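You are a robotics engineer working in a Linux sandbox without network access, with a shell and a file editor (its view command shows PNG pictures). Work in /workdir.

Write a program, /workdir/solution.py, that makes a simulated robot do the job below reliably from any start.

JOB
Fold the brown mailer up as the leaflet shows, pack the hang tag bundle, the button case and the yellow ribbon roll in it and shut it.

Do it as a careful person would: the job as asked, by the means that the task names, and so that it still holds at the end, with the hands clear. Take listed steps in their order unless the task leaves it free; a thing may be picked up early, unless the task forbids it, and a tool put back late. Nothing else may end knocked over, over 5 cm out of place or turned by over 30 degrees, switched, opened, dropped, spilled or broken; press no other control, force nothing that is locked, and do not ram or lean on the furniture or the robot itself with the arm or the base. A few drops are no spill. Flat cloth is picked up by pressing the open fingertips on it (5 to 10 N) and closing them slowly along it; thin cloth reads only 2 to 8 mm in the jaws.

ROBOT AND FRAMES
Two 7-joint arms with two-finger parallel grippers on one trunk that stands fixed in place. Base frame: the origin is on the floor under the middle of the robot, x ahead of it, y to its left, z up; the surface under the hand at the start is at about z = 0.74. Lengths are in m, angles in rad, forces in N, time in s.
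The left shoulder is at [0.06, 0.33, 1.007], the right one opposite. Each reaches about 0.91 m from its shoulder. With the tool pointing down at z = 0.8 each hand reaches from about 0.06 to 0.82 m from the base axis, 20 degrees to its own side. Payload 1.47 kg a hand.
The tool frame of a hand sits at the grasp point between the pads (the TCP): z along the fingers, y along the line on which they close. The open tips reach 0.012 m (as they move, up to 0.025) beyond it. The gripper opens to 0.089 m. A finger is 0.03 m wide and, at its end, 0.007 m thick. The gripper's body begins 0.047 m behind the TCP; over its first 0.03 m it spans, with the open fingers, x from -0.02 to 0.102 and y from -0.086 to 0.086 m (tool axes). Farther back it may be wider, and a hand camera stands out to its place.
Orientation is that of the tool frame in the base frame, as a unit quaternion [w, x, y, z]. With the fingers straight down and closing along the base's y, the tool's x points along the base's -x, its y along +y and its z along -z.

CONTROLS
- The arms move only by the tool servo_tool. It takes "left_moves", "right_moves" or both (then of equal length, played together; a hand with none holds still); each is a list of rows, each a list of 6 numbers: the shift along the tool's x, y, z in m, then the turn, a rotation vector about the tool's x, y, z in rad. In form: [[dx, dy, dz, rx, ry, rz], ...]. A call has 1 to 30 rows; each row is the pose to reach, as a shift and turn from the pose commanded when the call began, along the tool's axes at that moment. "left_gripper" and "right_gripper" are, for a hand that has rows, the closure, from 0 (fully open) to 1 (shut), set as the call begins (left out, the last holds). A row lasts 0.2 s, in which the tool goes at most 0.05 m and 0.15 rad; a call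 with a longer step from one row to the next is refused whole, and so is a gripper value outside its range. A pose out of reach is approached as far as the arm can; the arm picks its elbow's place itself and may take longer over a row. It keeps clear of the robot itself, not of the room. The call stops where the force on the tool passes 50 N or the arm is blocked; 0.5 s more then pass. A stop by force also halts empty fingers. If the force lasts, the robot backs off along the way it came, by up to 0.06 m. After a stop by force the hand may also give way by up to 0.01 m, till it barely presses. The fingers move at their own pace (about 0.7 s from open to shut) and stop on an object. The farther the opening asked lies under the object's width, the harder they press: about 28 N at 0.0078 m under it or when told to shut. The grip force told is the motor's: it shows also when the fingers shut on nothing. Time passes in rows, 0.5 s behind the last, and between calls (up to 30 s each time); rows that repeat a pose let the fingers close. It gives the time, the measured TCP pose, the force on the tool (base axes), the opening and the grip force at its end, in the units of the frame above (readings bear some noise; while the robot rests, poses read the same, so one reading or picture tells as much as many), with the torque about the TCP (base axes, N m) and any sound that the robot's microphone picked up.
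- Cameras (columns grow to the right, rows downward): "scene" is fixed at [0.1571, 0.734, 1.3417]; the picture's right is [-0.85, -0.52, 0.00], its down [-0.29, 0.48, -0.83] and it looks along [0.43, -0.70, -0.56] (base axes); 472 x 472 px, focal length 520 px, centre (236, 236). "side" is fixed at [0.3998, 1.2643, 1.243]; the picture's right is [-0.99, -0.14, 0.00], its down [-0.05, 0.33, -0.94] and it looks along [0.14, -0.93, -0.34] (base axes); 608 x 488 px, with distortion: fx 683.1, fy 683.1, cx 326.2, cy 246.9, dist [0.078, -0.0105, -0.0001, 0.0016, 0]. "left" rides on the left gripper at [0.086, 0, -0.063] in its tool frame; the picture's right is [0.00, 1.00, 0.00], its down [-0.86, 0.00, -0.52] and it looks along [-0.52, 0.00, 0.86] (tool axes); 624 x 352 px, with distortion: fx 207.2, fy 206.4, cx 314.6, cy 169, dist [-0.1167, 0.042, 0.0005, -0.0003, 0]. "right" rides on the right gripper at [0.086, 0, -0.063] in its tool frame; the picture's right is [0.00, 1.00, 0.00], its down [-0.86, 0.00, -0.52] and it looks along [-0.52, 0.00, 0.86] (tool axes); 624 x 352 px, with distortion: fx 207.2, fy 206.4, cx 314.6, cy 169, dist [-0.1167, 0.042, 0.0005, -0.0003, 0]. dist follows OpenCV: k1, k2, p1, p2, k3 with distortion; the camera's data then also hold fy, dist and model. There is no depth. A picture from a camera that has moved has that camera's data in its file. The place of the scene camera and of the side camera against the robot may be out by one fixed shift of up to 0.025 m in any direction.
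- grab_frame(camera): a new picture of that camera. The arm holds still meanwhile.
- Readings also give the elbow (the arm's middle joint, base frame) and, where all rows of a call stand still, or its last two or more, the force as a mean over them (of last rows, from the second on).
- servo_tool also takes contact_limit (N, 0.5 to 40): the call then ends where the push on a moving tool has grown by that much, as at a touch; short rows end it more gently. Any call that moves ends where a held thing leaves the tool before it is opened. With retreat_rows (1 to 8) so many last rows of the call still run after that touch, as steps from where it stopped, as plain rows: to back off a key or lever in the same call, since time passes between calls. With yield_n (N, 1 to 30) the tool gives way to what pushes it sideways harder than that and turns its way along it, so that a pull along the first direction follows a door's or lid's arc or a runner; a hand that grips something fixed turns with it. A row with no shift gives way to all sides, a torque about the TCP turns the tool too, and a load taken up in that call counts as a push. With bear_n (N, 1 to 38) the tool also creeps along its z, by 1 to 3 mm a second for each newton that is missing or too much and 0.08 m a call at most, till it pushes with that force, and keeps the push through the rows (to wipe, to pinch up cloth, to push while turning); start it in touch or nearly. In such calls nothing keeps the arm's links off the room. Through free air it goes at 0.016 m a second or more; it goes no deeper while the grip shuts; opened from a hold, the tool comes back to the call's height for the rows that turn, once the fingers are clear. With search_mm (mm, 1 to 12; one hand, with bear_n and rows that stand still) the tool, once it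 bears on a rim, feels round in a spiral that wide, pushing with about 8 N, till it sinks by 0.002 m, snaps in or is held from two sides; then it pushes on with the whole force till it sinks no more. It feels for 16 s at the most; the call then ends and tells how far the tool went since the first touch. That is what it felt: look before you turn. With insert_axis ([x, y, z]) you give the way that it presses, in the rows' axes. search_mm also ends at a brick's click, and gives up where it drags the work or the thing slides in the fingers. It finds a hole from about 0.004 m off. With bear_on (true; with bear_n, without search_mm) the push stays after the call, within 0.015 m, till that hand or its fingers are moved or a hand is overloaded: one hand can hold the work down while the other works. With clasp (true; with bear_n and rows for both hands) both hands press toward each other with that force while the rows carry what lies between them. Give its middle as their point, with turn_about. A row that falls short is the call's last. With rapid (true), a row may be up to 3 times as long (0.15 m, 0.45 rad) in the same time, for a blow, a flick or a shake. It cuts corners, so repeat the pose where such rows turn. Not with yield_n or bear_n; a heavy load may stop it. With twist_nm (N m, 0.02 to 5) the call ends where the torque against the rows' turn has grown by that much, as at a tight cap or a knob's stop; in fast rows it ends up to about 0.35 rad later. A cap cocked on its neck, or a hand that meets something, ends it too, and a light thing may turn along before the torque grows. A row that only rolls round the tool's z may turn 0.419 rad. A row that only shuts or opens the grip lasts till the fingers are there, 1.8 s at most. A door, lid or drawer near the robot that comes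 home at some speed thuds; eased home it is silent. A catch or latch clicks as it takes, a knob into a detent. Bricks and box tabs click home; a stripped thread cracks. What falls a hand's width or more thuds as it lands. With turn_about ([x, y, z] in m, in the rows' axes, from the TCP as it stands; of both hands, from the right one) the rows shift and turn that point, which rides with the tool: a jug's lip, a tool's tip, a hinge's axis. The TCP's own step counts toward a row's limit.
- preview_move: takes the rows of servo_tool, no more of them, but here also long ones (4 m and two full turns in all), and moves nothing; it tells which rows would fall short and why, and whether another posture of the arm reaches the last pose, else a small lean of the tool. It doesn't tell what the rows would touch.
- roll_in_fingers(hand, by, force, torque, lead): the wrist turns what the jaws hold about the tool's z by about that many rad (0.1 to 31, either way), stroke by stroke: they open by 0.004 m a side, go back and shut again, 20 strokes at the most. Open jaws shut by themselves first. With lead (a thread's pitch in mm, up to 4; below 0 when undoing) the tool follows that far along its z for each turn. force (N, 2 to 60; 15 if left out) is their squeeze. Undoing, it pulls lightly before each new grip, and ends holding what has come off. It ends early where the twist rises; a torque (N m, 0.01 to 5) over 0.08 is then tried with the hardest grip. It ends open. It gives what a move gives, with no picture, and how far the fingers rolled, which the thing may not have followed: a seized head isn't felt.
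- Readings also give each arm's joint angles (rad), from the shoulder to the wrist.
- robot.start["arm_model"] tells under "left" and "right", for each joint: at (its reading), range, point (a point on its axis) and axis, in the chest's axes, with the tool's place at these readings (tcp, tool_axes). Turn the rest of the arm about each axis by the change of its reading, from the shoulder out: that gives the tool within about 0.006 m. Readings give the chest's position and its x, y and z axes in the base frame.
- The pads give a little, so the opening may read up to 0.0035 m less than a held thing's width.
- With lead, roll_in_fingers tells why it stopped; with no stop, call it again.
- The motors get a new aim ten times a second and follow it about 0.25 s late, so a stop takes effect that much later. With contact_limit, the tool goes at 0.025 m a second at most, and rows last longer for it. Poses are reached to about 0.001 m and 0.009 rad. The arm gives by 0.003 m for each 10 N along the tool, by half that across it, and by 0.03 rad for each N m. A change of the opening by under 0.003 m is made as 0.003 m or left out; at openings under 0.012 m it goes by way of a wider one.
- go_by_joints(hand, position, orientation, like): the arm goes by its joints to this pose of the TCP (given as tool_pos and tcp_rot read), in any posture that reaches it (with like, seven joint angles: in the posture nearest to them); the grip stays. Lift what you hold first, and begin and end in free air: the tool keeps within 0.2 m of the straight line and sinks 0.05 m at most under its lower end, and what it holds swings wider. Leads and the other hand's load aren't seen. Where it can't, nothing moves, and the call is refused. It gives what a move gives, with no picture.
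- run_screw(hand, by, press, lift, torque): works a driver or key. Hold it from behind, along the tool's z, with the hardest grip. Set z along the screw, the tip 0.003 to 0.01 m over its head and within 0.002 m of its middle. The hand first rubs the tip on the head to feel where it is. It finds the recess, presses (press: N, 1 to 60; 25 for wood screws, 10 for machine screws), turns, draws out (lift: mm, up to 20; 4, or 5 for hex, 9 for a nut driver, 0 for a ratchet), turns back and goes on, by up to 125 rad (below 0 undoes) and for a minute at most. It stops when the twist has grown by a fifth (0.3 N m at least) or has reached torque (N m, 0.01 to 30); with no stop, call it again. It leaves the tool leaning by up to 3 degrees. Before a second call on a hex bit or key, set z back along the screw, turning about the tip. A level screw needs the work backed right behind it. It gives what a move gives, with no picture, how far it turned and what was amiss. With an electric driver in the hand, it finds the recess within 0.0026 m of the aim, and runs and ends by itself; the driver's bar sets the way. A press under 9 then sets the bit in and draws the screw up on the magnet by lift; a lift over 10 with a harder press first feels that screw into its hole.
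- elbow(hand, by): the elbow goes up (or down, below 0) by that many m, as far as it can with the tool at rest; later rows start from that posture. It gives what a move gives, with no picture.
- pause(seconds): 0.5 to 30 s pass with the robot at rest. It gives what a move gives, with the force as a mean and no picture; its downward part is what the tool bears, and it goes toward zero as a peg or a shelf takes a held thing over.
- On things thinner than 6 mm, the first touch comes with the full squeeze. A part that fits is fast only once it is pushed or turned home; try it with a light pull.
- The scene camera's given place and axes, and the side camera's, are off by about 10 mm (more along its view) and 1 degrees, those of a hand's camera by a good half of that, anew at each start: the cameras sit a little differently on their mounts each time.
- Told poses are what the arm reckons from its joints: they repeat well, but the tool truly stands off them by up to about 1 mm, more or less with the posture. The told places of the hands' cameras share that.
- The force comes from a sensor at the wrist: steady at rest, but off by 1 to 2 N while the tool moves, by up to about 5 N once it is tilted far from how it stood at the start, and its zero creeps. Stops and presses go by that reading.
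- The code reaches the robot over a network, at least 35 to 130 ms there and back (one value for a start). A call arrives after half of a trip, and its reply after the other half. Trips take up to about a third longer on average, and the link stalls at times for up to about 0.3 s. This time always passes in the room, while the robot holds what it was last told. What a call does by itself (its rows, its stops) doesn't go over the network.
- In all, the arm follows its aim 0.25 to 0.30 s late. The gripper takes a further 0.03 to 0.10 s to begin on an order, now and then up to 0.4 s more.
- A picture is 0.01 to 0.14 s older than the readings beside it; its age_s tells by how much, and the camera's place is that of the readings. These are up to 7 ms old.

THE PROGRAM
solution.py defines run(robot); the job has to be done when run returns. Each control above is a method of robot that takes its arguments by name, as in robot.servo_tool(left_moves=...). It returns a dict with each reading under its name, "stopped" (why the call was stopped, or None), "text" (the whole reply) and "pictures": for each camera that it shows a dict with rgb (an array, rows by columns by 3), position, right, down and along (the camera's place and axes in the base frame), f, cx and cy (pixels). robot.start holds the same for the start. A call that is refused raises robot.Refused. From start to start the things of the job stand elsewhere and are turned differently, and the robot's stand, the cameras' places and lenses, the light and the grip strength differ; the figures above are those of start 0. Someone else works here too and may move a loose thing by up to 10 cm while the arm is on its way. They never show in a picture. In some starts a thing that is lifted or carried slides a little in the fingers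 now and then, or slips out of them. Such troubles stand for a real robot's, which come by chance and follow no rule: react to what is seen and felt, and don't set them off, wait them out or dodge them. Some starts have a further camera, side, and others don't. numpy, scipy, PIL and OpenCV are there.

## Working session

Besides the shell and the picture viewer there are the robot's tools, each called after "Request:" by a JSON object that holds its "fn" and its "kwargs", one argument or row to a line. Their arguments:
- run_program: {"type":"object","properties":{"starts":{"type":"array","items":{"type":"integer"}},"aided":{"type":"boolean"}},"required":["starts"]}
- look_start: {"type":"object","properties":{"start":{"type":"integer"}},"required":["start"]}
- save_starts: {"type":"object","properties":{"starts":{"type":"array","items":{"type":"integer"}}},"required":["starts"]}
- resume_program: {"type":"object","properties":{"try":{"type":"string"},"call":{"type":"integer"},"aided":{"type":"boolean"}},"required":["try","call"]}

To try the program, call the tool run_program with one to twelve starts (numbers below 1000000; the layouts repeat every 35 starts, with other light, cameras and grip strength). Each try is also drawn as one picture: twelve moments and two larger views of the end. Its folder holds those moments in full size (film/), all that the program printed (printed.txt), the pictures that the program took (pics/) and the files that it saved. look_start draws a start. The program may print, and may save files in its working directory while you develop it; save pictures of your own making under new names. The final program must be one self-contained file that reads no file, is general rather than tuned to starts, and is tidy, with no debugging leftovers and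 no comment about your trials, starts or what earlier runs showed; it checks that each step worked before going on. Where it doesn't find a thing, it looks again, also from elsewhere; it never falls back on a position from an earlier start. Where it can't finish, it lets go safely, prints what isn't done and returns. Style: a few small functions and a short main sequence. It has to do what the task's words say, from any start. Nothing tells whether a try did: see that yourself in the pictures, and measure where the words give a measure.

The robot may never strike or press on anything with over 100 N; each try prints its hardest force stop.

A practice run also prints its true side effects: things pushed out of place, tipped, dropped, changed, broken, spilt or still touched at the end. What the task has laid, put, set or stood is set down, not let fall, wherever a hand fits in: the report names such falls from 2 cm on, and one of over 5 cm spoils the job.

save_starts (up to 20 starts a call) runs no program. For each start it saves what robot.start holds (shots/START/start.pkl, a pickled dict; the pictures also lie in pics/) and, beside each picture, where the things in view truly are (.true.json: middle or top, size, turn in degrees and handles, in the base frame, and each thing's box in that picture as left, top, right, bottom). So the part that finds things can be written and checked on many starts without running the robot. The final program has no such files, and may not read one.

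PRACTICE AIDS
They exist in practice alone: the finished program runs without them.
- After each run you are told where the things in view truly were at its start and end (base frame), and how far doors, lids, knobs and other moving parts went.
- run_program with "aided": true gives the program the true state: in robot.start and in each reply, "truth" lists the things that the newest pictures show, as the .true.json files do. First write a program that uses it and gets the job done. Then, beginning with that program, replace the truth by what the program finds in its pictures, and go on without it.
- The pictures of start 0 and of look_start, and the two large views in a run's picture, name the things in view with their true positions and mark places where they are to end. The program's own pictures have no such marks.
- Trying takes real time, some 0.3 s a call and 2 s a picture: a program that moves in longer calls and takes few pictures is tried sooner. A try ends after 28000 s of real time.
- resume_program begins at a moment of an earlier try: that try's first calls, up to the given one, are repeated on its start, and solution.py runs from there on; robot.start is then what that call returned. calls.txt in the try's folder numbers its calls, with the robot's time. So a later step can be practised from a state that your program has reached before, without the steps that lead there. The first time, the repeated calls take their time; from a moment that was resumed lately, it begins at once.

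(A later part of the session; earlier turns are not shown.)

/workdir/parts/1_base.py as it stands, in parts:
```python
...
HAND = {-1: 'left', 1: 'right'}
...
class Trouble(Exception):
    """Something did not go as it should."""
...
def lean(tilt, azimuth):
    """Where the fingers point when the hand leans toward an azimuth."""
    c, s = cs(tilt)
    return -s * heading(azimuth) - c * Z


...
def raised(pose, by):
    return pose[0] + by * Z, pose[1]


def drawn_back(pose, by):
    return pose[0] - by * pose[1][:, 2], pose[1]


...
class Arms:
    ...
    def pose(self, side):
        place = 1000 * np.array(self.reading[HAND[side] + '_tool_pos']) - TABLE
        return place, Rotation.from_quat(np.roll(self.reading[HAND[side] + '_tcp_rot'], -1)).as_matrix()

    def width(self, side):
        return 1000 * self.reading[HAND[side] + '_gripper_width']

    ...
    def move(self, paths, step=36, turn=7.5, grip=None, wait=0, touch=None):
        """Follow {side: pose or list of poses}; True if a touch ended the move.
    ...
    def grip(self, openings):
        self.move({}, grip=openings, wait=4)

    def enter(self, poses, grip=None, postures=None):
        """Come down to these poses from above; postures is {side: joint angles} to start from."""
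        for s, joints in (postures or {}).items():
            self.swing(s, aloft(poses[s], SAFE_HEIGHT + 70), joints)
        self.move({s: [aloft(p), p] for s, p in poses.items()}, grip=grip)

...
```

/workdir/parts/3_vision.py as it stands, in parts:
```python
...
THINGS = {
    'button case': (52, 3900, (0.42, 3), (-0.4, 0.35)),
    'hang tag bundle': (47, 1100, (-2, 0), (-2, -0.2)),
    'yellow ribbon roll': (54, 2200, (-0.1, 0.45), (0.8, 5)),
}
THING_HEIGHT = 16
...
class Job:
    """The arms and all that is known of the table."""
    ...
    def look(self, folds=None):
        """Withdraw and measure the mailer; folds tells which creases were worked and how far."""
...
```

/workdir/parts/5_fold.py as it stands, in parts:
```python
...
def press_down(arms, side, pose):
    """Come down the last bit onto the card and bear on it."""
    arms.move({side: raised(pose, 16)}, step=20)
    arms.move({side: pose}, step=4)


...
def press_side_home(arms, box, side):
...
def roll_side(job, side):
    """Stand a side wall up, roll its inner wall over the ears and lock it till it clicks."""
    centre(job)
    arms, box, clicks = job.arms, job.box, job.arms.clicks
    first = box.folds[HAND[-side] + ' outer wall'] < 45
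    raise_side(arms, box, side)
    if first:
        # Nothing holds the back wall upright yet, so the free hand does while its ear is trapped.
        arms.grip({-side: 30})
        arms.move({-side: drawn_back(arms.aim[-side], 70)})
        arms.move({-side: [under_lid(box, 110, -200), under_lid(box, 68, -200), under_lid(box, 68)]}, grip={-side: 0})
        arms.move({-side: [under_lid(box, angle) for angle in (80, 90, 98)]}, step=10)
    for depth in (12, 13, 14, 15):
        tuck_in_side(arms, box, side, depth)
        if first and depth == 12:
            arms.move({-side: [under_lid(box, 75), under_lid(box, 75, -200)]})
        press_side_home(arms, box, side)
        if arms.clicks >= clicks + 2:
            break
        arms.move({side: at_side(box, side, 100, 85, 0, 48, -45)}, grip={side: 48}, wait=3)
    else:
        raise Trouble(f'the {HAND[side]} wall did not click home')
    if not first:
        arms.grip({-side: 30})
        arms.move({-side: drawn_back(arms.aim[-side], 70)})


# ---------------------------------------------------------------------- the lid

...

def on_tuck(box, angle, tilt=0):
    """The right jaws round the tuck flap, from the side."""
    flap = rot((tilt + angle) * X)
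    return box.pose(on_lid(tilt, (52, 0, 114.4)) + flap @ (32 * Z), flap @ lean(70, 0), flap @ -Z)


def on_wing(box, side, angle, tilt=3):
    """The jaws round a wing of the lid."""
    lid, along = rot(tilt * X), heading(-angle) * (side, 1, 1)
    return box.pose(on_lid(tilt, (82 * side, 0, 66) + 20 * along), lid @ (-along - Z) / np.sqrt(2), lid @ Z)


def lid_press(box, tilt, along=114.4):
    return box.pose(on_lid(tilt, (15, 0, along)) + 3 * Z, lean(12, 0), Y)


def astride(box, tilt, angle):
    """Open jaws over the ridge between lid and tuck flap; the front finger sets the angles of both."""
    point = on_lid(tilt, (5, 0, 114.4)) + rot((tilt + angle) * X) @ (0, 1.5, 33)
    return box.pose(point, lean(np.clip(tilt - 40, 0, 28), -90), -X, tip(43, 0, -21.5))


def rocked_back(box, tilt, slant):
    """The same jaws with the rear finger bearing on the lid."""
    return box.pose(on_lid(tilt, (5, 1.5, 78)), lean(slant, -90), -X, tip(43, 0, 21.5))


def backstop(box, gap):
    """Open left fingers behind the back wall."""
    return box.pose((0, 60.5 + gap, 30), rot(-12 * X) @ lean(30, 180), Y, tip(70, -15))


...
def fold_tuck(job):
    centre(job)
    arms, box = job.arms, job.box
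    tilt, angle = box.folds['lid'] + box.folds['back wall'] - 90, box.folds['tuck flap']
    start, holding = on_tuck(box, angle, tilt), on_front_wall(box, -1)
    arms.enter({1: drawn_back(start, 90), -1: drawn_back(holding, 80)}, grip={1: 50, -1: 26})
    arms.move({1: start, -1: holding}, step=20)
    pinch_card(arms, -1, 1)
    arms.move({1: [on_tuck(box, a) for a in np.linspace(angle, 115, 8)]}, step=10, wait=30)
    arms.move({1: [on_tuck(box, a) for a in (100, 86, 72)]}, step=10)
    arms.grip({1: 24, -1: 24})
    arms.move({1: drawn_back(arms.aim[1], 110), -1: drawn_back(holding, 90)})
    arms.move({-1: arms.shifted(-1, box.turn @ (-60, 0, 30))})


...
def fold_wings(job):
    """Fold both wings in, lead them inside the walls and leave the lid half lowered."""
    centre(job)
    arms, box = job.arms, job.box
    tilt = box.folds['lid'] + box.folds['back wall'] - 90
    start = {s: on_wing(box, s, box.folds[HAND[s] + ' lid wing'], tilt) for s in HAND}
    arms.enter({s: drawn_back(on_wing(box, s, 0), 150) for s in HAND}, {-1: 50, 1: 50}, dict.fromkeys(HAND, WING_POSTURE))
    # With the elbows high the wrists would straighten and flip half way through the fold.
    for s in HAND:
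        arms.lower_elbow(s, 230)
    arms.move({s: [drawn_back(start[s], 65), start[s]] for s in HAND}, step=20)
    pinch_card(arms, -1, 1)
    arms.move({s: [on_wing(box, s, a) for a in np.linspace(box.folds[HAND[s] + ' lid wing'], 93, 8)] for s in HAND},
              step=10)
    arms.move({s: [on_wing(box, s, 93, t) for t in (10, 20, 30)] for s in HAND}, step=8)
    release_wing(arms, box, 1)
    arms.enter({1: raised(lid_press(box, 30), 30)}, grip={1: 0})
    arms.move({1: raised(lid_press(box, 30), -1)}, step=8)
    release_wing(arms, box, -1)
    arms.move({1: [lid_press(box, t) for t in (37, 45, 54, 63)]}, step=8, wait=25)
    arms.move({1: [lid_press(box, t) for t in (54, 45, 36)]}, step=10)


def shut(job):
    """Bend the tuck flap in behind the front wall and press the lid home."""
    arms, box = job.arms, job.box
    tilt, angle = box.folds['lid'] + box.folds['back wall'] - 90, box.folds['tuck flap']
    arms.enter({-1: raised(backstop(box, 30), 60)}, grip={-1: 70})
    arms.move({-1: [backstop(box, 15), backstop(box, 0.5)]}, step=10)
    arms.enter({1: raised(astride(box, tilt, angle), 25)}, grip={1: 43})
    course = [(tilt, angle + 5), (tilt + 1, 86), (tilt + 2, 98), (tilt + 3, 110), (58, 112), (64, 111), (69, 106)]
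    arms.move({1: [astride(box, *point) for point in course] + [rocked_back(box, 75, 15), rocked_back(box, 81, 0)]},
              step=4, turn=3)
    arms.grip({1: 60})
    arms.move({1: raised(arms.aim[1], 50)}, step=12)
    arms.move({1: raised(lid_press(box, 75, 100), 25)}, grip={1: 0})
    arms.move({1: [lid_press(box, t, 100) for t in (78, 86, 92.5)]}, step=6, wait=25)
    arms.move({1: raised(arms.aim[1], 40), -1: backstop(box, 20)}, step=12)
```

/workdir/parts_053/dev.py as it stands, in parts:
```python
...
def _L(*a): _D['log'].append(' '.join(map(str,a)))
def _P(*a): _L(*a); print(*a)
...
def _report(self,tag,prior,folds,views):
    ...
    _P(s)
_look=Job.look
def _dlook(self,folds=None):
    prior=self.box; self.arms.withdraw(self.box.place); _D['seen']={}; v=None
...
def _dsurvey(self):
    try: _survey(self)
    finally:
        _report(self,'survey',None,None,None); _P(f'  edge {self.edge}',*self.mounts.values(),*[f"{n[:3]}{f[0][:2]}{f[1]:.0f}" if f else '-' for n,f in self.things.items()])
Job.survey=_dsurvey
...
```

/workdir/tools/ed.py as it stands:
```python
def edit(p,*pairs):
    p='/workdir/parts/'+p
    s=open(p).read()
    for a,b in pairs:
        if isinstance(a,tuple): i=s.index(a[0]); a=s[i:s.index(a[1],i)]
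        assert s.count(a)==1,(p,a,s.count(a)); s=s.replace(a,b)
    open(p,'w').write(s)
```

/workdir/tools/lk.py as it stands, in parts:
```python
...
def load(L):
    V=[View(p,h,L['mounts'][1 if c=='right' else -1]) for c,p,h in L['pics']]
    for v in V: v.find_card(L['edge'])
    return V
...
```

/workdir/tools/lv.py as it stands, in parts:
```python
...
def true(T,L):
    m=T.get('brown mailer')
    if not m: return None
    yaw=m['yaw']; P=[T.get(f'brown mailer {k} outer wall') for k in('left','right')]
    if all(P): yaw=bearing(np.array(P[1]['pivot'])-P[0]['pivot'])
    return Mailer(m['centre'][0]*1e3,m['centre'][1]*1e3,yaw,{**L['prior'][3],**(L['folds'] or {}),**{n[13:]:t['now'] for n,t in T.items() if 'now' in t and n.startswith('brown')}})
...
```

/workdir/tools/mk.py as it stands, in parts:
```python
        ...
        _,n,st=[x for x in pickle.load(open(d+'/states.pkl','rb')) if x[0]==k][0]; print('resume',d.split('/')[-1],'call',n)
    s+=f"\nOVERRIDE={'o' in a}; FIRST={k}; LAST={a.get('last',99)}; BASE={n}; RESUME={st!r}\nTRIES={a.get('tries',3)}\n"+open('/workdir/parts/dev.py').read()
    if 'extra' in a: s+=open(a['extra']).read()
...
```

View /workdir/runs/057_start3/film.png

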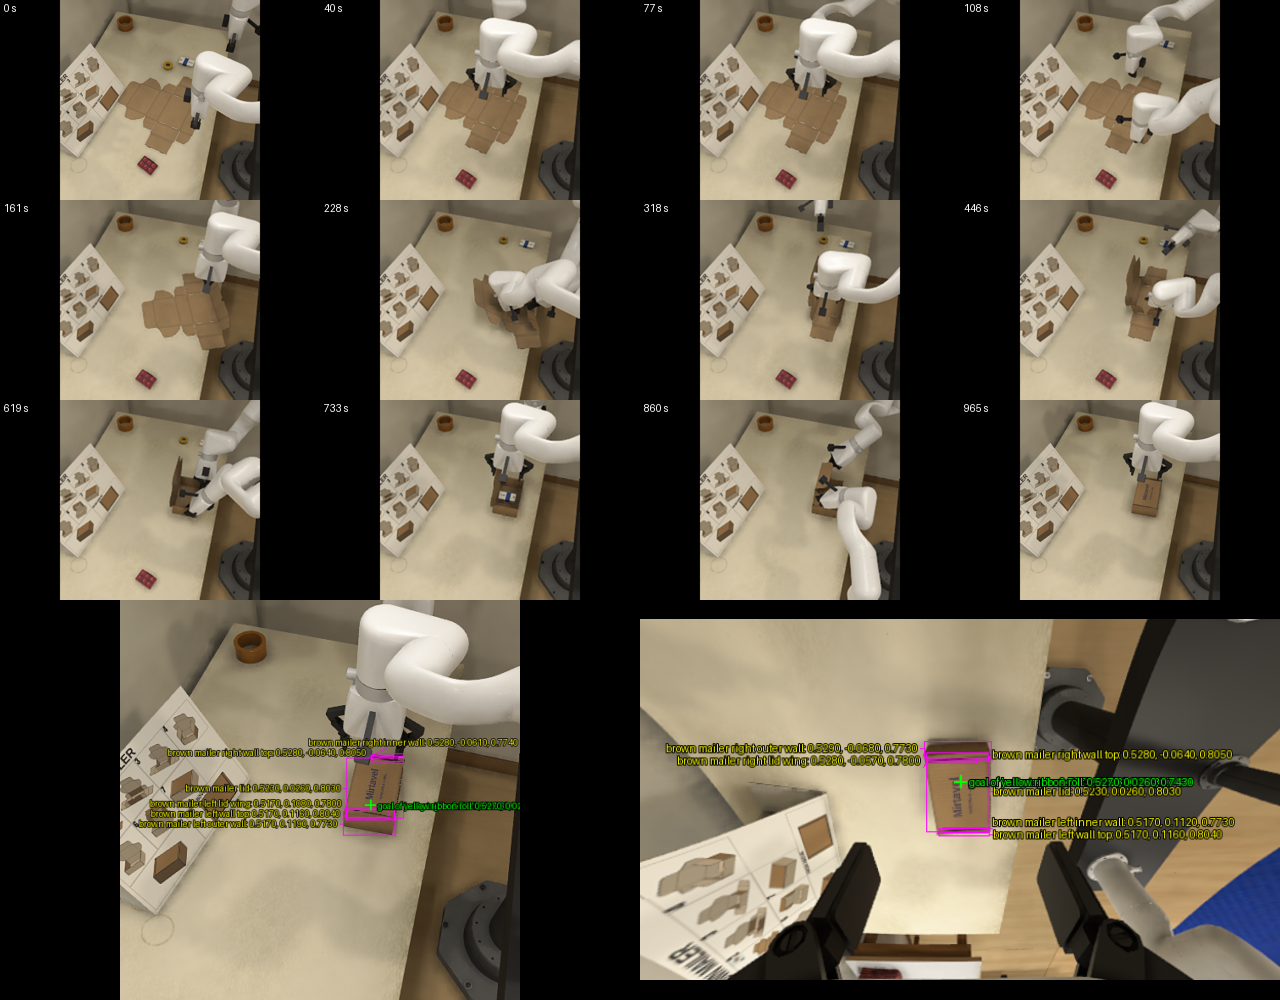

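```bash
cd /workdir; L=$(grep -n "on_top(50)" solution.py | cut -d: -f1); for s in 1 2 3 4 6 7 8 10 11 14 15 16; do grep "press_side_home:$L" runs/057_start$s/log.txt | head -n 5 | sed "s/^/$s /" | sed 's/ e[LR][FB][0-9]*//g' | cut -c1-200; done
```

```text
1 #217 press_side_home:1041 l[-199  127  189]F[ 1.5 -0.7 -0.4]w0 r[86 10 71]F[ 3.7 -5.6 28.1]w0 m[-3  3]y1t0 B88 F84 Ri91 Ro90 Rt89
1 #267 press_side_home:1041 l[-86  10  71]F[-2.8 -6.  25.5]w0 r[ 52 -59  34]F[-2.1  1.8  2. ]w3 m[-1  0]y-0t0 Li86 Lo90 Lt94
2 #219 press_side_home:1041 l[-200  127  189]F[1.2 0.5 0.3]w0 r[87 10 71]F[ 3.2 -5.6 25.8]w0 m[0 2]y-1t0 B91 F84 Ri93 Ro90 Rt87
2 #279 press_side_home:1041 l[-87  10  71]F[-2.9 -5.6 30.1]w0 r[ 52 -59  34]F[-0.7  1.2 -2. ]w3 m[0 0]y0t0 Li86 Lo90 Lt94 Ri89 Rt91
3 #227 press_side_home:1041 l[-199  126  189]F[-2.1  1.5 -0.8]w0 r[88 10 73]F[ 6.6 -7.5 30.6]w0 m[-1  4]y2t0 B91 F83 Ri109 Ro90 Rt70
3 #241 press_side_home:1041 l[-199  126  189]F[-2.4  1.3 -0.6]w0 r[87 10 72]F[ 3.6 -4.7 27.3]w0 m[0 7]y0t0 B84 F84 Ri97 Ro90 Rt83
3 #289 press_side_home:1041 l[-87  10  70]F[-3.7 -5.5 27.7]w0 r[ 52 -59  33]F[ 0.7  1.4 -1.2]w3 m[1 0]y-0t0 Li86 Lo90 Lt94 Ri96 Rt83
4 #220 press_side_home:1041 l[-200  127  190]F[ 1.3 -1.   0.1]w0 r[87  9 72]F[ 5.1 -7.3 28.4]w0 m[-2  1]y1t0 B85 F84 lid7 Ri91 Ro90 Rt88
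4 #270 press_side_home:1041 l[-87   9  71]F[-2.2 -6.4 27.2]w0 r[ 52 -59  34]F[0.4 0.3 1.2]w3 m[2 0]y-0t0 Li86 Lo90 Lt94
6 #236 press_side_home:1041 l[-200  126  189]F[-0.1  0.1 -0.3]w0 r[88 10 73]F[ 6.1 -6.8 29. ]w0 m[-2  2]y1t0 B91 F83 lid8 Ri109 Ro90 Rt70
6 #250 press_side_home:1041 l[-200  127  189]F[-0.3 -0.  -0.2]w0 r[86 10 71]F[ 3.6 -5.1 25.1]w0 m[-2  5]y0t0 B90 F86 lid8 Ri90 Ro90 Rt90
6 #297 press_side_home:1041 l[-87  10  71]F[-3.2 -6.3 28.5]w0 r[ 52 -58  34]F[-0.3  0.5  0.4]w3 m[0 1]y-0t0 Li86 Lo90 Lt94
7 #214 press_side_home:1041 l[-198  127  189]F[-0.3 -0.2  0.5]w0 r[88  9 57]F[ 0.3 -1.3 -0.5]w0 m[-6 -7]y6t0 B80
7 #228 press_side_home:1041 l[-198  127  189]F[-0.2 -0.1  0.3]w0 r[88 10 57]F[ 0.3 -1.  -0.2]w0 m[-6 -7]y6t0 B80
7 #242 press_side_home:1041 l[-198  127  189]F[-0.3 -0.1  0.6]w0 r[88 10 57]F[ 0.3 -1.  -0.2]w0 m[-6 -7]y6t0 B80
7 #256 press_side_home:1041 l[-198  127  189]F[-0.4 -0.   0.5]w0 r[89  9 57]F[ 0.1 -0.7 -0.2]w0 m[-6 -7]y6t0 B80
7 #298 press_side_home:1041 l[-200  126  189]F[-0.5  0.   0.5]w0 r[87 10 71]F[ 3.1 -5.4 24.6]w0 m[-1  3]y1t0 B88 Ri88 Ro90 Rt92
8 #236 press_side_home:1041 l[-200  127  189]F[-0.2  0.3 -0.3]w0 r[88 10 73]F[ 6.5 -6.5 31.9]w0 m[-2  2]y1t0 B91 F83 lid8 Ri109 Ro90 Rt70
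8 #250 press_side_home:1041 l[-199  126  189]F[-0.1  0.3 -0.5]w0 r[87 10 71]F[ 4.9 -6.2 27.5]w0 m[-2  6]y0t0 B88 F87 lid8 Ri87 Ro90 Rt93
8 #298 press_side_home:1041 l[-86  10  71]F[-2.2 -8.1 28.4]w0 r[ 52 -59  34]F[-0.4  1.9 -1.2]w3 m[-1  0]y-0t0 Li86 Lo90 Lt94
10 #232 press_side_home:1041 l[-200  127  188]F[ 0.1 -1.4  0.1]w0 r[87 10 71]F[ 3.3 -4.5 25. ]w0 m[-3  3]y1t0 B86 F84 lid9 Ri92 Ro90 Rt88
10 #280 press_side_home:1041 l[-87  10  71]F[-3.  -7.9 26.7]w0 r[ 52 -59  34]F[-0.9  1.8 -2.3]w3 m[-1 -1]y0t0 Li86 Lo90 Lt94
11 #277 press_side_home:1041 l[-200  126  189]F[ 0.1 -1.4  0.9]w0 r[88 10 74]F[ 6.4 -8.  31.2]w0 m[0 1]y2t0 B91 F83 lid8 Ri109 Ro90 Rt70
11 #291 press_side_home:1041 l[-200  126  189]F[-0.  -1.5  1. ]w0 r[87 10 73]F[ 3.7 -6.9 27.7]w0 m[0 3]y-0t0 B84 F84 lid8 Ri93 Ro90 Rt87
11 #337 press_side_home:1041 l[-86  10  71]F[-2.3 -5.6 27.2]w0 r[ 53 -59  34]F[-1.1  1.4  1.6]w3 m[ 1 -1]y0t0 Li86 Lo90 Lt94 Rt87
14 #227 press_side_home:1041 l[-200  127  189]F[-0.5 -0.1 -0.4]w0 r[87 10 71]F[ 5.  -6.9 27.5]w0 m[-2  4]y1t0 B91 F88 Ri87 Ro90 Rt94
14 #277 press_side_home:1041 l[-86  10  71]F[-4.1 -5.7 27.4]w0 r[ 52 -59  34]F[ 0.5  1.1 -1.4]w3 m[0 0]y-0t0 Li86 Lo90 Lt94 Ri87
15 #245 press_side_home:1041 l[-200  127  188]F[-0.1  0.3 -0.1]w0 r[87 10 71]F[ 5.1 -5.  26.4]w0 m[-1  3]y0t0 B91 F88 Ri86 Ro90 Rt94
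15 #295 press_side_home:1041 l[-87  10  72]F[-2.6 -5.4 27.8]w0 r[ 52 -60  34]F[-0.5  2.   2.1]w3 m[0 0]y-0t0 Li86 Lo90 Lt94 Ri87
16 #215 press_side_home:1041 l[-200  126  189]F[-0.2  0.  -0.5]w0 r[87 10 72]F[ 3.9 -6.6 27.8]w0 m[-2  2]y0t0 B87 F84 Ri91 Ro90 Rt89
16 #265 press_side_home:1041 l[-87  10  71]F[-3.7 -5.4 26.6]w0 r[ 52 -59  34]F[-0.   1.5 -2.2]w3 m[-1  0]y-0t0 Li86 Lo90 Lt94
```

```bash
cd /workdir; sed -n '/== 7/,/== 8/p' runs/057_start7/log.txt | grep -v swing | head -n 42 | cut -c1-210
```

```text
== 7 roll the right wall in after call 185 clock 417.5 real 778
#188 raise_side:1007 l[-82 -59  97]F[-0.1 -0.1  0.5]w40 r[267 -15  74]F[ 0.6 -1.3 -1.2]w0 m[-1  0]y-0t0 eLB88
#189 raise_side:1009 l[-52 -59  34]F[-0.3 -0.   0.5]w40 r[258 -15  27]F[ 0.5 -1.5 -1.2]w0 m[-1  0]y0t0 eLB88 eRF86
#190 pinch_card:845 l[-52 -59  34]F[-0.3 -0.   0.5]w3 r[257 -16  27]F[ 0.5 -1.4 -1.1]w0 m[-2  1]y-0t0 F90 eLB88 eRF86
#191 raise_side:1011 l[-56 -59  61]F[-0.4 -0.2  0.1]w4 r[257 -15  27]F[ 0.5 -1.3 -1.1]w0 m[-4  0]y-0t8 eLB88 eRF86
#192 raise_side:1013 l[-56 -59  61]F[0.  0.  0.4]w3 r[210 -16  27]F[ 0.3 -0.9 -1.3]w0 m[-4  1]y0t8 eLB88 eRF86
#193 raise_side:1014 l[-52 -56  42]F[-4.5 -3.7 21.6]w3 r[208 -16  45]F[ 0.5 -1.2 -1.4]w0 m[0 3]y-0t0 F90 eLB88 eRB87 eRF86
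#194 raise_side:1015 l[-52 -56  42]F[-3.8 -3.5 20.2]w3 r[108 -16 101]F[ 0.5 -1.4 -1.4]w0 m[0 3]y-0t0 F90 eLB88 eRB87 eRF86
#195 raise_side:1017 l[-52 -56  42]F[-3.6 -3.3 20.5]w3 r[124 -16  79]F[ 0.8 -0.9 -1.2]w48 m[0 3]y-0t0 F90 eLB88 eRB87 eRF86
#196 raise_side:1018 l[-52 -56  42]F[-3.  -2.7 19.9]w3 r[ 81 -15  68]F[ 0.6 -1.  -0.9]w48 m[0 3]y-0t0 F90 eLB88 eRB87 eRF86
#197 roll_side:1053 l[-52 -56  42]F[-0.2 -0.2  0.4]w30 r[ 80 -16  68]F[ 0.4 -1.3 -1.1]w48 m[0 3]y-0t0 eLB88 eRB87 eRF86
#198 roll_side:1054 l[-82 -59  96]F[-0.3 -0.1 -0.2]w30 r[ 80 -16  68]F[ 0.4 -1.4 -1. ]w48 m[0 3]y-0t0 eLB88 eRB87 eRF86
#200 roll_side:1055 l[-48 157 176]F[-0.2 -0.3  0.2]w0 r[ 80 -16  68]F[ 0.3 -1.3 -1.1]w48 m[0 3]y-0t0 lid8 eRB87 eRF86
#201 roll_side:1056 l[-48  47 200]F[-0.3 -0.   0.7]w0 r[ 80 -16  68]F[ 0.4 -1.3 -0.8]w48 m[-5 -5]y5t0 B90 eRB87 eRF86
#202 tuck_in_side:1025 l[-48  48 200]F[-0.2  0.1  0.4]w0 r[73 -9 32]F[ 0.2 -1.2 -0.7]w48 m[-5 -6]y5t0 B89 eRB87 eRF86
#203 tuck_in_side:1028 l[-48  48 200]F[-0.2  0.1  0.4]w0 r[77 -8 26]F[ 0.2 -1.2 -0.5]w38 m[-5 -6]y5t0 B89 eRB87 eRF86
#204 tuck_in_side:1028 l[-48  47 200]F[-0.4  0.1  0.3]w0 r[81 -9 22]F[-0.1 -1.  -0.7]w30 m[-5 -6]y5t0 B89 eRB87 eRF86
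#205 tuck_in_side:1028 l[-48  48 200]F[-0.3 -0.   0.3]w0 r[84 -9 19]F[ 0.2 -1.1 -0.5]w24 m[-5 -6]y6t0 B89 eRB87 eRF86
#206 tuck_in_side:1028 l[-48  47 200]F[-0.3  0.1  0.3]w0 r[87 -9 19]F[ 0.4 -1.  -0.7]w16 m[-5 -6]y6t0 B89 eRB87 eRF86
#207 tuck_in_side:1028 l[-48  47 200]F[-0.3  0.1  0.4]w0 r[90 -9 25]F[ 0.3 -1.2 -0.6]w12 m[-6 -6]y6t0 B89 eRB87 eRF86
#208 tuck_in_side:1029 l[-48  48 200]F[-0.3  0.1  0.4]w0 r[90 -9 26]F[ 0.2 -1.2 -0.6]w5 m[-6 -7]y6t0 B89 eRB87 eRF86
#209 tuck_in_side:1030 l[-48  47 200]F[-0.2  0.1  0.5]w0 r[90 -9 13]F[ 0.4 -1.1 -0.2]w5 m[-6 -7]y6t0 B89 eRB87 eRF85
#210 tuck_in_side:1031 l[-48  47 200]F[-0.3 -0.   0.5]w0 r[90 -9 13]F[ 0.2 -1.2 -0.5]w24 m[-6 -7]y6t0 B89 eRB87 eRF85
#211 roll_side:1060 l[-199  127  188]F[-0.1 -0.3  0.5]w0 r[90 -9 13]F[ 0.2 -1.3 -0.4]w24 m[-6 -7]y6t0 B80 eRB87 eRF85
#212 press_side_home:1038 l[-198  127  189]F[-0.3 -0.2  0.4]w0 r[ 90 -38  94]F[ 0.6 -0.9 -0.5]w24 m[-6 -7]y6t0 B80 eRB87 eRF85
#213 press_side_home:1039 l[-198  127  189]F[-0.4 -0.1  0.5]w0 r[88  9 76]F[ 0.  -1.2 -0.3]w0 m[-6 -7]y6t0 B80 eRB87 eRF85
#214 press_side_home:1041 l[-198  127  189]F[-0.3 -0.2  0.5]w0 r[88  9 57]F[ 0.3 -1.3 -0.5]w0 m[-6 -7]y6t0 B80 eRB87 eRF85
#215 press_side_home:1042 l[-198  127  189]F[-0.1 -0.2  0.2]w0 r[101 -50 105]F[ 0.1 -1.2 -0.6]w0 m[-6 -7]y6t0 B80 eRB87 eRF85
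#216 roll_side:1064 l[-198  127  189]F[-0.1 -0.1  0.3]w0 r[ 76 -32  93]F[ 0.5 -1.2 -0.6]w48 m[-6 -7]y6t0 B80 eRB87 eRF85
#217 tuck_in_side:1025 l[-198  127  189]F[ 0.  -0.2  0.3]w0 r[72 -9 32]F[ 0.4 -1.4 -0.6]w48 m[-6 -7]y6t0 B80 eRB87 eRF85
#218 tuck_in_side:1028 l[-198  127  189]F[-0.1 -0.1  0.2]w0 r[76 -9 26]F[ 0.3 -1.1 -0.5]w38 m[-6 -7]y6t0 B80 eRB87 eRF86
#219 tuck_in_side:1028 l[-198  127  189]F[-0.1 -0.1  0.2]w0 r[81 -9 21]F[ 0.1 -1.2 -0.4]w30 m[-6 -7]y6t0 B80 eRB87 eRF86
#220 tuck_in_side:1028 l[-198  127  189]F[-0.1 -0.1  0.3]w0 r[84 -9 19]F[ 0.4 -1.4 -0.3]w24 m[-6 -7]y6t0 B80 eRB87 eRF86
#221 tuck_in_side:1028 l[-198  127  189]F[-0.1 -0.   0.4]w0 r[87 -8 19]F[ 0.2 -1.4 -0.6]w16 m[-6 -7]y6t0 B80 eRB87 eRF86
#222 tuck_in_side:1028 l[-198  127  189]F[-0.2 -0.1  0.2]w0 r[90 -9 25]F[ 0.1 -1.2 -0.5]w12 m[-6 -7]y6t0 B80 eRB87 eRF86
#223 tuck_in_side:1029 l[-198  127  189]F[0.  0.  0.2]w0 r[90 -9 26]F[ 0.2 -1.2 -0.5]w5 m[-6 -7]y6t0 B80 eRB87 eRF86
#224 tuck_in_side:1030 l[-198  127  189]F[-0.2 -0.   0.1]w0 r[90 -9 13]F[ 0.3 -1.2 -0.3]w5 m[-6 -7]y6t0 B80 eRB87 eRF86
#225 tuck_in_side:1031 l[-198  127  189]F[-0.1 -0.   0.4]w0 r[90 -8 13]F[ 0.4 -0.9 -0.2]w24 m[-6 -7]y6t0 B80 eRB87 eRF86
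#226 press_side_home:1038 l[-198  127  189]F[-0.   0.1  0.2]w0 r[ 90 -38  92]F[ 0.4 -0.8 -0.6]w24 m[-6 -7]y6t0 B80 eRB87 eRF86
#227 press_side_home:1039 l[-198  127  189]F[-0.2  0.2  0.3]w0 r[88 10 76]F[ 0.4 -1.2 -0.6]w0 m[-6 -7]y6t0 B80 eRB87 eRF86
#228 press_side_home:1041 l[-198  127  189]F[-0.2 -0.1  0.3]w0 r[88 10 57]F[ 0.3 -1.  -0.2]w0 m[-6 -7]y6t0 B80 eRB87 eRF86
#229 press_side_home:1042 l[-198  127  189]F[-0.2 -0.   0.3]w0 r[ 99 -50 105]F[ 0.3 -0.9 -0.2]w0 m[-6 -7]y6t0 B80 eRB87 eRF86
```

```bash
cd /workdir; python3 - <<'EOF'
import json,glob
f=sorted(glob.glob('shots/3/pics/*scene*.true.json')+glob.glob('shots/3/*scene*.true.json'))[0]
t=json.load(open(f)); t=t['things'] if isinstance(t,dict) else t
for x in t:
    if not x['name'].startswith('brown mailer ') or 'inside' in x['name']: print(x)
EOF
L=$(grep -n "arms.grip({side: 6})" solution.py | cut -d: -f1); grep -h "tuck_in_side:$L" runs/057_start*/log.txt | grep -o "w[0-9]* " | sort | uniq -c; ls view | head -50; ls *.md notes* 2>/dev/null
```

```text
{'name': 'brown mailer', 'centre': [0.559, 0.109, 0.741], 'size': [0.186, 0.118, 0.003], 'yaw': -100.0, 'tilt': 0, 'foot_top_z': [0.74, 0.743], 'box': [228, 221, 310, 310]}
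{'name': 'hang tag bundle', 'centre': [0.578, -0.218, 0.748], 'size': [0.082, 0.047, 0.016], 'yaw': 174.0, 'tilt': 0, 'foot_top_z': [0.74, 0.756], 'box': [279, 134, 319, 161]}
{'name': 'brown mailer inside', 'top': [0.563, 0.108, 0.743], 'size': [0.142, 0.091], 'yaw': -100.0}
{'name': 'button case', 'centre': [0.608, 0.411, 0.748], 'size': [0.076, 0.052, 0.016], 'yaw': -22.0, 'tilt': 0, 'foot_top_z': [0.74, 0.756], 'box': [182, 367, 232, 414]}
{'name': 'yellow ribbon roll', 'centre': [0.672, -0.165, 0.748], 'size': [0.054, 0.054, 0.017], 'yaw': -113.0, 'tilt': 0, 'foot_top_z': [0.74, 0.757], 'box': [243, 145, 267, 167]}
     20 w0 
     15 w10 
      2 w11 
     12 w3 
      3 w5 
      1 w6 
     11 w9 
a.png
b.png
maps.png
```

```bash
cd /workdir; sed -n '/== 10/,/== 11/p' runs/057_start3/log.txt | grep -v swing | sed 's/ m\[.*@/ @/' | cut -c1-170
```

```text
== 10 pack the things after call 299 clock 651.0 real 1268
#301 pick_up:637 l[-420  107  113]F[-0.3  0.5  0. ]w89 @[596 470   8]y-18t0
   spot button moved [-5.2 17.9] turn 0 err [ 6.2 -1.5]
#303 pick_up:640 l[-438  102   43]F[0.  0.4 0.4]w89 @[596 470   8]y-18t0
   spot button moved [3.1 0. ] turn -1 err [ 9.2 -1.5]
#305 pick_up:643 l[-438  102   15]F[0.  0.5 0.1]w89 @[596 470   8]y-18t0
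#306 pick_up:645 l[-439  101    5]F[-0.2  0.4  0.1]w52 @[596 471   8]y-18t0
#307 pick_up:646 l[-439  100   35]F[-0.2  0.2 -0.5]w52 @[596 471  37]y-18t0
#309 lay_in:728 l[-260  -26   35]F[-0.4  0.1 -0.1]w52 @[490 288  38]y-153t0
#310 lay_in:730 l[ 0 -4 84]F[-0.4  0.4  0.1]w52 @[521  26  87]y-178t0
#311 lay_in:732 l[ 1  2 26]F[-0.4  0.1  0.2]w52 @[528  26  29]y-178t0
   ! servo_tool stopped in row 11 (left hand): the force on the tool changed by as much as was asked; the commanded pose now lies on the row's line, as far along as the t
#312 set_down:659 l[1 2 8]F[-0.7  0.5  0.8]w52 @[528  26  11]y-178t0
#313 set_down:661 l[ 0  1 11]F[-0.5  0.5  0.5]w66 @[528  26  11]y-178t0
#314 lay_in:734 l[-220  -60  146]F[0.  0.5 0.4]w66 @[528  26  11]y-178t0
  look (517,26,-88) o0.93 err[1.  0.9]0.3 Rt91/83 Ri90/96
#323 pick_up:637 r[414 -34 114]F[0.4 0.2 0. ]w89 @[ 494 -390    8]y175t0
   spot hang t moved [-0.  0.] turn 0 err [2.2 0.8]
#325 pick_up:640 r[414 -35  44]F[ 0.4 -0.   0.1]w89 @[ 494 -390    8]y175t0
   spot hang t moved [-1.5 -0.1] turn 0 err [0.7 0.7]
#327 pick_up:643 r[413 -34  15]F[ 0.2  0.1 -0.2]w89 @[ 494 -390    8]y175t0
#328 pick_up:645 r[414 -36   5]F[0.5 0.1 0. ]w47 @[ 494 -389    8]y175t0
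#329 pick_up:646 r[413 -37  34]F[ 0.3  0.1 -0.7]w47 @[ 493 -389   38]y176t0
#331 lay_in:728 r[259 -25  35]F[ 0.7 -0.  -0.9]w47 @[ 504 -235   39]y-23t0
#332 lay_in:730 r[-1 -3 85]F[ 0.4 -0.2 -0.7]w47 @[516  27  88]y2t0
#333 lay_in:732 r[-1  2 42]F[ 0.4  0.1 -0.7]w47 @[522  27  46]y2t0
   ! servo_tool stopped in row 12 (right hand): the force on the tool changed by as much as was asked; the commanded pose now lies on the row's line, as far along as the 
#334 set_down:659 r[-1  2 24]F[0.5 0.3 0. ]w47 @[522  27  27]y2t0
#335 set_down:661 r[-1  2 26]F[ 0.7 -0.1 -0.4]w61 @[522  27  27]y2t0
#336 lay_in:734 r[220 -60 146]F[ 0.6 -0.2 -0.8]w61 @[522  27  27]y2t0
  look (517,26,-88) o0.84 err[1.3 1.1]0.3 Rt91/83 Ri90/96 eRF85/90
#347 pick_up:637 r[418 102 113]F[0.2 0.2 0.2]w89 @[ 635 -387    8]y-113t0
   spot yellow moved [-0.7  0.8] turn 45 err [-1. -2.]
#349 pick_up:640 r[417 101  43]F[ 0.6  0.7 -0.3]w89 @[ 635 -387    8]y-113t0
   spot yellow moved [-1.9  0.4] turn -45 err [-2.9 -1.6]
#351 pick_up:643 r[417 101  15]F[ 0.3  0.1 -0.2]w89 @[ 635 -387    8]y-113t0
#352 pick_up:645 r[419 101   5]F[0.3 0.1 0.1]w54 @[ 634 -387    9]y-113t0
#353 pick_up:646 r[419 101  34]F[ 0.4  0.2 -0.8]w54 @[ 633 -387   38]y-113t0
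#354 lay_in:728 r[260 -25  36]F[ 0.8  0.1 -0.7]w54 @[ 500 -234   40]y-56t0
#355 lay_in:730 r[-1 -4 84]F[ 0.6  0.2 -0.3]w54 @[512  26  88]y-31t0
#356 lay_in:732 r[ 0  2 57]F[ 0.4  0.1 -0.5]w54 @[517  26  61]y-31t0
   ! servo_tool stopped in row 11 (right hand): the force on the tool changed by as much as was asked; the commanded pose now lies on the row's line, as far along as the 
#357 set_down:659 r[ 0  2 40]F[0.4 0.4 0.1]w54 @[517  26  44]y-31t0
#358 set_down:661 r[ 0  1 43]F[ 0.5  0.2 -0.2]w68 @[517  26  44]y-31t0
#359 lay_in:734 r[220 -60 145]F[-0.1  0.2  0. ]w68 @[517  26  44]y-31t0
  look (517,26,-88) o0.91 err[1.2 1.1]0.3 Rt91/83 Ri90/96 eRF85/90
  look (517,26,-88) o0.91 err[1.2 1.1]0.3 Rt91/83 Ri90/96 eRF85/90
== 11 fold the tuck flap after call 374 clock 795.2 real 1476
```

```bash
cd /workdir/tools; python3 - <<'EOF'
from ed import edit
edit('3_vision.py',
("""    'button case': (52, 3900, (0.42, 3), (-0.4, 0.35)),
    'hang tag bundle': (47, 1100, (-2, 0), (-2, -0.2)),
""","""    'hang tag bundle': (47, 1100, (-2, 0), (-2, -0.2)),
    'button case': (52, 3900, (0.42, 3), (-0.4, 0.35)),
"""))
edit('5_fold.py',
("""    arms.grip({side: 6})
""","""    arms.grip({side: 6})
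    if arms.width(side) < 7:
        raise Trouble(f'the {HAND[side]} wall is not in the fingers')
"""),
("""    if not first:
        arms.grip({-side: 30})
        arms.move({-side: drawn_back(arms.aim[-side], 70)})
""","""    if not first:
        # Only now that the walls stand square can the first one sink all the way.
        arms.grip({-side: 30})
        arms.move({-side: drawn_back(arms.aim[-side], 70)})
        press_side_home(arms, box, -side)
"""),
('''def on_tuck(box, angle, tilt=0):''','''def lid_angles(box):
    """The lid's tilt and the tuck flap's fold."""
    return box.folds['lid'] + box.folds['back wall'] - 90, box.folds['tuck flap']


def on_tuck(box, angle, tilt=0):'''),
("""    tilt, angle = box.folds['lid'] + box.folds['back wall'] - 90, box.folds['tuck flap']
    start, holding""","""    tilt, angle = lid_angles(box)
    start, holding"""),
("""    tilt = box.folds['lid'] + box.folds['back wall'] - 90
    start = {s: on_wing(box, s, box.folds[HAND[s] + ' lid wing'], tilt) for s in HAND}
""","""    wings = {s: box.folds[HAND[s] + ' lid wing'] for s in HAND}
    start = {s: on_wing(box, s, wings[s], lid_angles(box)[0]) for s in HAND}
"""),
("""    arms.move({s: [on_wing(box, s, a) for a in np.linspace(box.folds[HAND[s] + ' lid wing'], 93, 8)] for s in HAND},
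              step=10)
""","""    arms.move({s: [on_wing(box, s, angle) for angle in np.linspace(wings[s], 93, 8)] for s in HAND}, step=10)
"""))
p='/workdir/parts/5_fold.py'; s=open(p).read(); i=s.index('def shut(job):')
s=s[:i]+'''def lift_lid(job):
    """Raise the lid again from under its tuck flap, which has come down outside the front wall."""
    arms, box = job.arms, job.box

    def from_front(y, z):
        return box.pose((30, y, z), lean(55, -90), -X)

    holding = box.pose((-93, 15, 59), lean(25, 180), Y)
    arms.enter({-1: raised(holding, 30), 1: from_front(-135, 22)}, grip={-1: 0, 1: 0})
    press_down(arms, -1, holding)
    arms.move({1: [from_front(*p) for p in ((-76, 22), (-74, 75), (-45, 115), (-10, 148))]}, step=8, wait=25)
    arms.move({1: [from_front(-45, 115), from_front(-110, 115)], -1: raised(holding, 30)}, step=12)
    job.look({'lid': 48, 'tuck flap': 55})


def lead_flap_in(job):
    """Bend the tuck flap in behind the front wall while the lid comes down."""
    arms, box = job.arms, job.box
    tilt, angle = lid_angles(box)
    arms.enter({-1: raised(backstop(box, 30), 60)}, grip={-1: 70})
    arms.move({-1: [backstop(box, 15), backstop(box, 0.5)]}, step=10)
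    arms.enter({1: raised(astride(box, tilt, angle), 25)}, grip={1: 43})
    course = [(tilt, angle + 5), (tilt + 1, 86), (tilt + 2, 98), (tilt + 3, 110), (58, 112), (64, 111), (69, 106)]
    arms.move({1: [astride(box, *point) for point in course] + [rocked_back(box, 75, 15), rocked_back(box, 81, 0)]},
              step=4, turn=3)
    arms.grip({1: 60})
    arms.move({1: raised(arms.aim[1], 50), -1: backstop(box, 20)}, step=12)


def shut(job):
    tilt, angle = lid_angles(job.box)
    if tilt > 60 and angle < 75:
        lift_lid(job)
    if tilt <= 60 or angle < 75:
        lead_flap_in(job)
    job.arms.move({1: raised(lid_press(job.box, 70, 100), 20)}, grip={1: 0})
    job.arms.move({1: [lid_press(job.box, tilt, 100) for tilt in (70, 80, 86, 92.5)]}, step=6, wait=25)
    job.arms.move({1: raised(job.arms.aim[1], 40)}, step=12)
'''
open(p,'w').write(s)
p='/workdir/parts/dev.py'; s=open(p).read()
s=s.replace("    _P(s)\n_look=Job.look","    _L(s)\n_look=Job.look").replace("_report(self,'survey',None,None,None); _P(","_report(self,'survey',None,None,None); _L(")
open(p,'w').write(s)
EOF
python3 mock.py 9 | tail -16
cat > ../exp/x5.py <<'EOF'
BASE=509
RESUME['box']=(567,20,-88,{**RESUME['box'][3],'lid':72,'tuck flap':53})
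EOF
python3 mk.py from=56s32:13 extra=../exp/x5.py; grep -n "^50[5-9]\|^51[01]" ../runs/056_start32/calls.txt | cut -c1-120
```

```text
resume 056_start32 call 491
505:505 1142.7 s servo_tool
506:506 1145.0 s servo_tool
507:507 1146.0 s servo_tool
508:508 1146.2 s grab_frame
509:509 1146.4 s grab_frame
510:510 1155.5 s servo_tool
511:511 1156.5 s servo_toolTraceback (most recent call last):
  File "/workdir/tools/mock.py", line 73, in <module>
    m=step(int(sys.argv[1]),*map(int,sys.argv[2:])); show(m); print(m.rows*.2,'s',*m.swings,sep='\n')
  File "/workdir/tools/mock.py", line 59, in step
    (fn or STEPS[k][1])(job); job.look(STEPS[k][2]); return m
    ~~~~~~~~~~~~~~~~~~~^^^^^
  File "<string>", line 1060, in roll_side
  File "<string>", line 1031, in tuck_in_side
Trouble: the left wall is not in the fingers
```

```bash
cd /workdir; sed -n '/^def lift_lid/,$p' parts/5_fold.py; tail -n 3 solution.py; ls runs | tail -3
```

```text
def lift_lid(job):
    """Raise the lid again from under its tuck flap, which has come down outside the front wall."""
    arms, box = job.arms, job.box

    def from_front(y, z):
        return box.pose((30, y, z), lean(55, -90), -X)

    holding = box.pose((-93, 15, 59), lean(25, 180), Y)
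    arms.enter({-1: raised(holding, 30), 1: from_front(-135, 22)}, grip={-1: 0, 1: 0})
    press_down(arms, -1, holding)
    arms.move({1: [from_front(*p) for p in ((-76, 22), (-74, 75), (-45, 115), (-10, 148))]}, step=8, wait=25)
    arms.move({1: [from_front(-45, 115), from_front(-110, 115)], -1: raised(holding, 30)}, step=12)
    job.look({'lid': 48, 'tuck flap': 55})


def lead_flap_in(job):
    """Bend the tuck flap in behind the front wall while the lid comes down."""
    arms, box = job.arms, job.box
    tilt, angle = lid_angles(box)
    arms.enter({-1: raised(backstop(box, 30), 60)}, grip={-1: 70})
    arms.move({-1: [backstop(box, 15), backstop(box, 0.5)]}, step=10)
    arms.enter({1: raised(astride(box, tilt, angle), 25)}, grip={1: 43})
    course = [(tilt, angle + 5), (tilt + 1, 86), (tilt + 2, 98), (tilt + 3, 110), (58, 112), (64, 111), (69, 106)]
    arms.move({1: [astride(box, *point) for point in course] + [rocked_back(box, 75, 15), rocked_back(box, 81, 0)]},
              step=4, turn=3)
    arms.grip({1: 60})
    arms.move({1: raised(arms.aim[1], 50), -1: backstop(box, 20)}, step=12)


def shut(job):
    tilt, angle = lid_angles(job.box)
    if tilt > 60 and angle < 75:
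        lift_lid(job)
    if tilt <= 60 or angle < 75:
        lead_flap_in(job)
    job.arms.move({1: raised(lid_press(job.box, 70, 100), 20)}, grip={1: 0})
    job.arms.move({1: [lid_press(job.box, tilt, 100) for tilt in (70, 80, 86, 92.5)]}, step=6, wait=25)
    job.arms.move({1: raised(job.arms.aim[1], 40)}, step=12)
        _L(f"   spot {name[:6]} moved {f and (f[0]-place)[:2]} turn {f and round(wrap(f[1]-yaw,0,180))}"+(f" err {(f[0]-1e3*np.array(x['centre']))[:2]}" if f and x else ''))
BASE=509
RESUME['box']=(567,20,-88,{**RESUME['box'][3],'lid':72,'tuck flap':53})
057_start6
057_start7
057_start8
```

Request:
{"fn": "resume_program", "kwargs": {
  "try": "056_start32",
  "call": 509,
  "aided": true
}}

```text
start 32: the program ran to its end; ended at 1242 s after 34 calls; force stops 0; side effects: none; picture: runs/058_start32/film.png
truly, at the start (base frame, m): brown mailer middle [0.578, -0.109, 0.741], turned -106.0 degrees; hang tag bundle middle [0.726, -0.414, 0.748], turned -76.0 degrees; brown mailer inside top [0.582, -0.111, 0.743], turned -106.0 degrees; button case middle [0.648, 0.261, 0.748], turned 130.0 degrees; yellow ribbon roll middle [0.83, -0.356, 0.748], turned 139.0 degrees; brown mailer right inner wall middle [0.523, -0.296, 0.741], turned to 0.0 degrees (shut 90.0, open 0.0); brown mailer left front ear middle [0.526, 0.027, 0.741], turned to -0.0 degrees (shut 90.0, open 0.0); brown mailer right wall top middle [0.533, -0.263, 0.741], turned to 0.0 degrees (shut 90.0, open 0.0); brown mailer right outer wall middle [0.543, -0.229, 0.741], turned to -0.0 degrees (shut 90.0, open 0.0); brown mailer right front ear middle [0.46, -0.196, 0.741], turned to -0.0 degrees (shut 90.0, open 0.0); brown mailer front wall middle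 [0.492, -0.084, 0.741], turned to 0.0 degrees (shut 90.0, open 0.0); brown mailer left outer wall middle [0.614, 0.01, 0.741], turned to -0.0 degrees (shut 90.0, open 0.0); brown mailer left wall top middle [0.624, 0.044, 0.741], turned to 0.0 degrees (shut 90.0, open 0.0); brown mailer right back ear middle [0.631, -0.246, 0.741], turned to 0.0 degrees (shut 90.0, open 0.0); brown mailer left inner wall middle [0.633, 0.077, 0.741], turned to 0.0 degrees (shut 90.0, open 0.0); brown mailer right lid wing middle [0.721, -0.262, 0.741], turned to 0.0 degrees (shut 90.0, open 0.0)
truly, at the end (base frame, m): brown mailer middle [0.589, 0.015, 0.741], turned -75.0 degrees; hang tag bundle middle [0.583, 0.012, 0.767], turned -165.0 degrees; brown mailer inside top [0.593, 0.016, 0.743], turned -75.0 degrees; button case middle [0.59, 0.013, 0.751], turned 14.0 degrees; yellow ribbon roll middle [0.587, 0.014, 0.784], turned -91.0 degrees; brown mailer left wall top middle [0.566, 0.102, 0.805], turned to 89.3 degrees (shut 90.0, open 0.0); brown mailer right wall top middle [0.613, -0.072, 0.804], turned to 93.4 degrees (shut 90.0, open 0.0); brown mailer left lid wing middle [0.569, 0.095, 0.779], turned to 89.0 degrees (shut 90.0, open 0.0); brown mailer lid middle [0.59, 0.015, 0.802], turned to 91.5 degrees (shut 90.0, open 0.0); brown mailer left outer wall middle [0.565, 0.105, 0.773], turned to 89.6 degrees (shut 90.0, open 0.0); brown mailer left inner wall middle [0.567, 0.098, 0.774], turned to 90.0 degrees (shut 90.0, open 0.0); brown mailer right lid wing middle [0.611, -0.065, 0.779], turned to 89.0 degrees (shut 90.0, open 0.0); brown mailer right front ear middle [0.581, -0.081, 0.772], turned to 89.5 degrees (shut 90.0, open 0.0); brown mailer left back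 ear middle [0.597, 0.11, 0.771], turned to 89.5 degrees (shut 90.0, open 0.0); brown mailer left front ear middle [0.534, 0.093, 0.772], turned to 89.5 degrees (shut 90.0, open 0.0); brown mailer right outer wall middle [0.613, -0.076, 0.773], turned to 89.6 degrees (shut 90.0, open 0.0)
truly, parts that move: brown mailer right inner wall turns from 90 (shut) to 0 (open) degrees: 0 at the start, 0 to 109.2 on the way, 86 at the end; brown mailer left front ear turns from 90 (shut) to 0 (open) degrees: -0 at the start, -3.6 to 156.8 on the way, 89.5 at the end; brown mailer right wall top turns from 90 (shut) to 0 (open) degrees: 0 at the start, -0.5 to 94.9 on the way, 93.4 at the end; brown mailer right outer wall turns from 90 (shut) to 0 (open) degrees: -0 at the start, -0 to 90.4 on the way, 89.6 at the end; brown mailer right front ear turns from 90 (shut) to 0 (open) degrees: -0 at the start, -3.6 to 152.4 on the way, 89.5 at the end; brown mailer front wall turns from 90 (shut) to 0 (open) degrees: 0 at the start, -0.4 to 136.4 on the way, 89.7 at the end; brown mailer left outer wall turns from 90 (shut) to 0 (open) degrees: -0 at the start, -0.1 to 90.4 on the way, 89.6 at the end; brown mailer left wall top turns from 90 (shut) to 0 (open) degrees: 0 at the start, -0.5 to 99.4 on the way, 89.3 at the end
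The mailer is folded, packed and shut.
```

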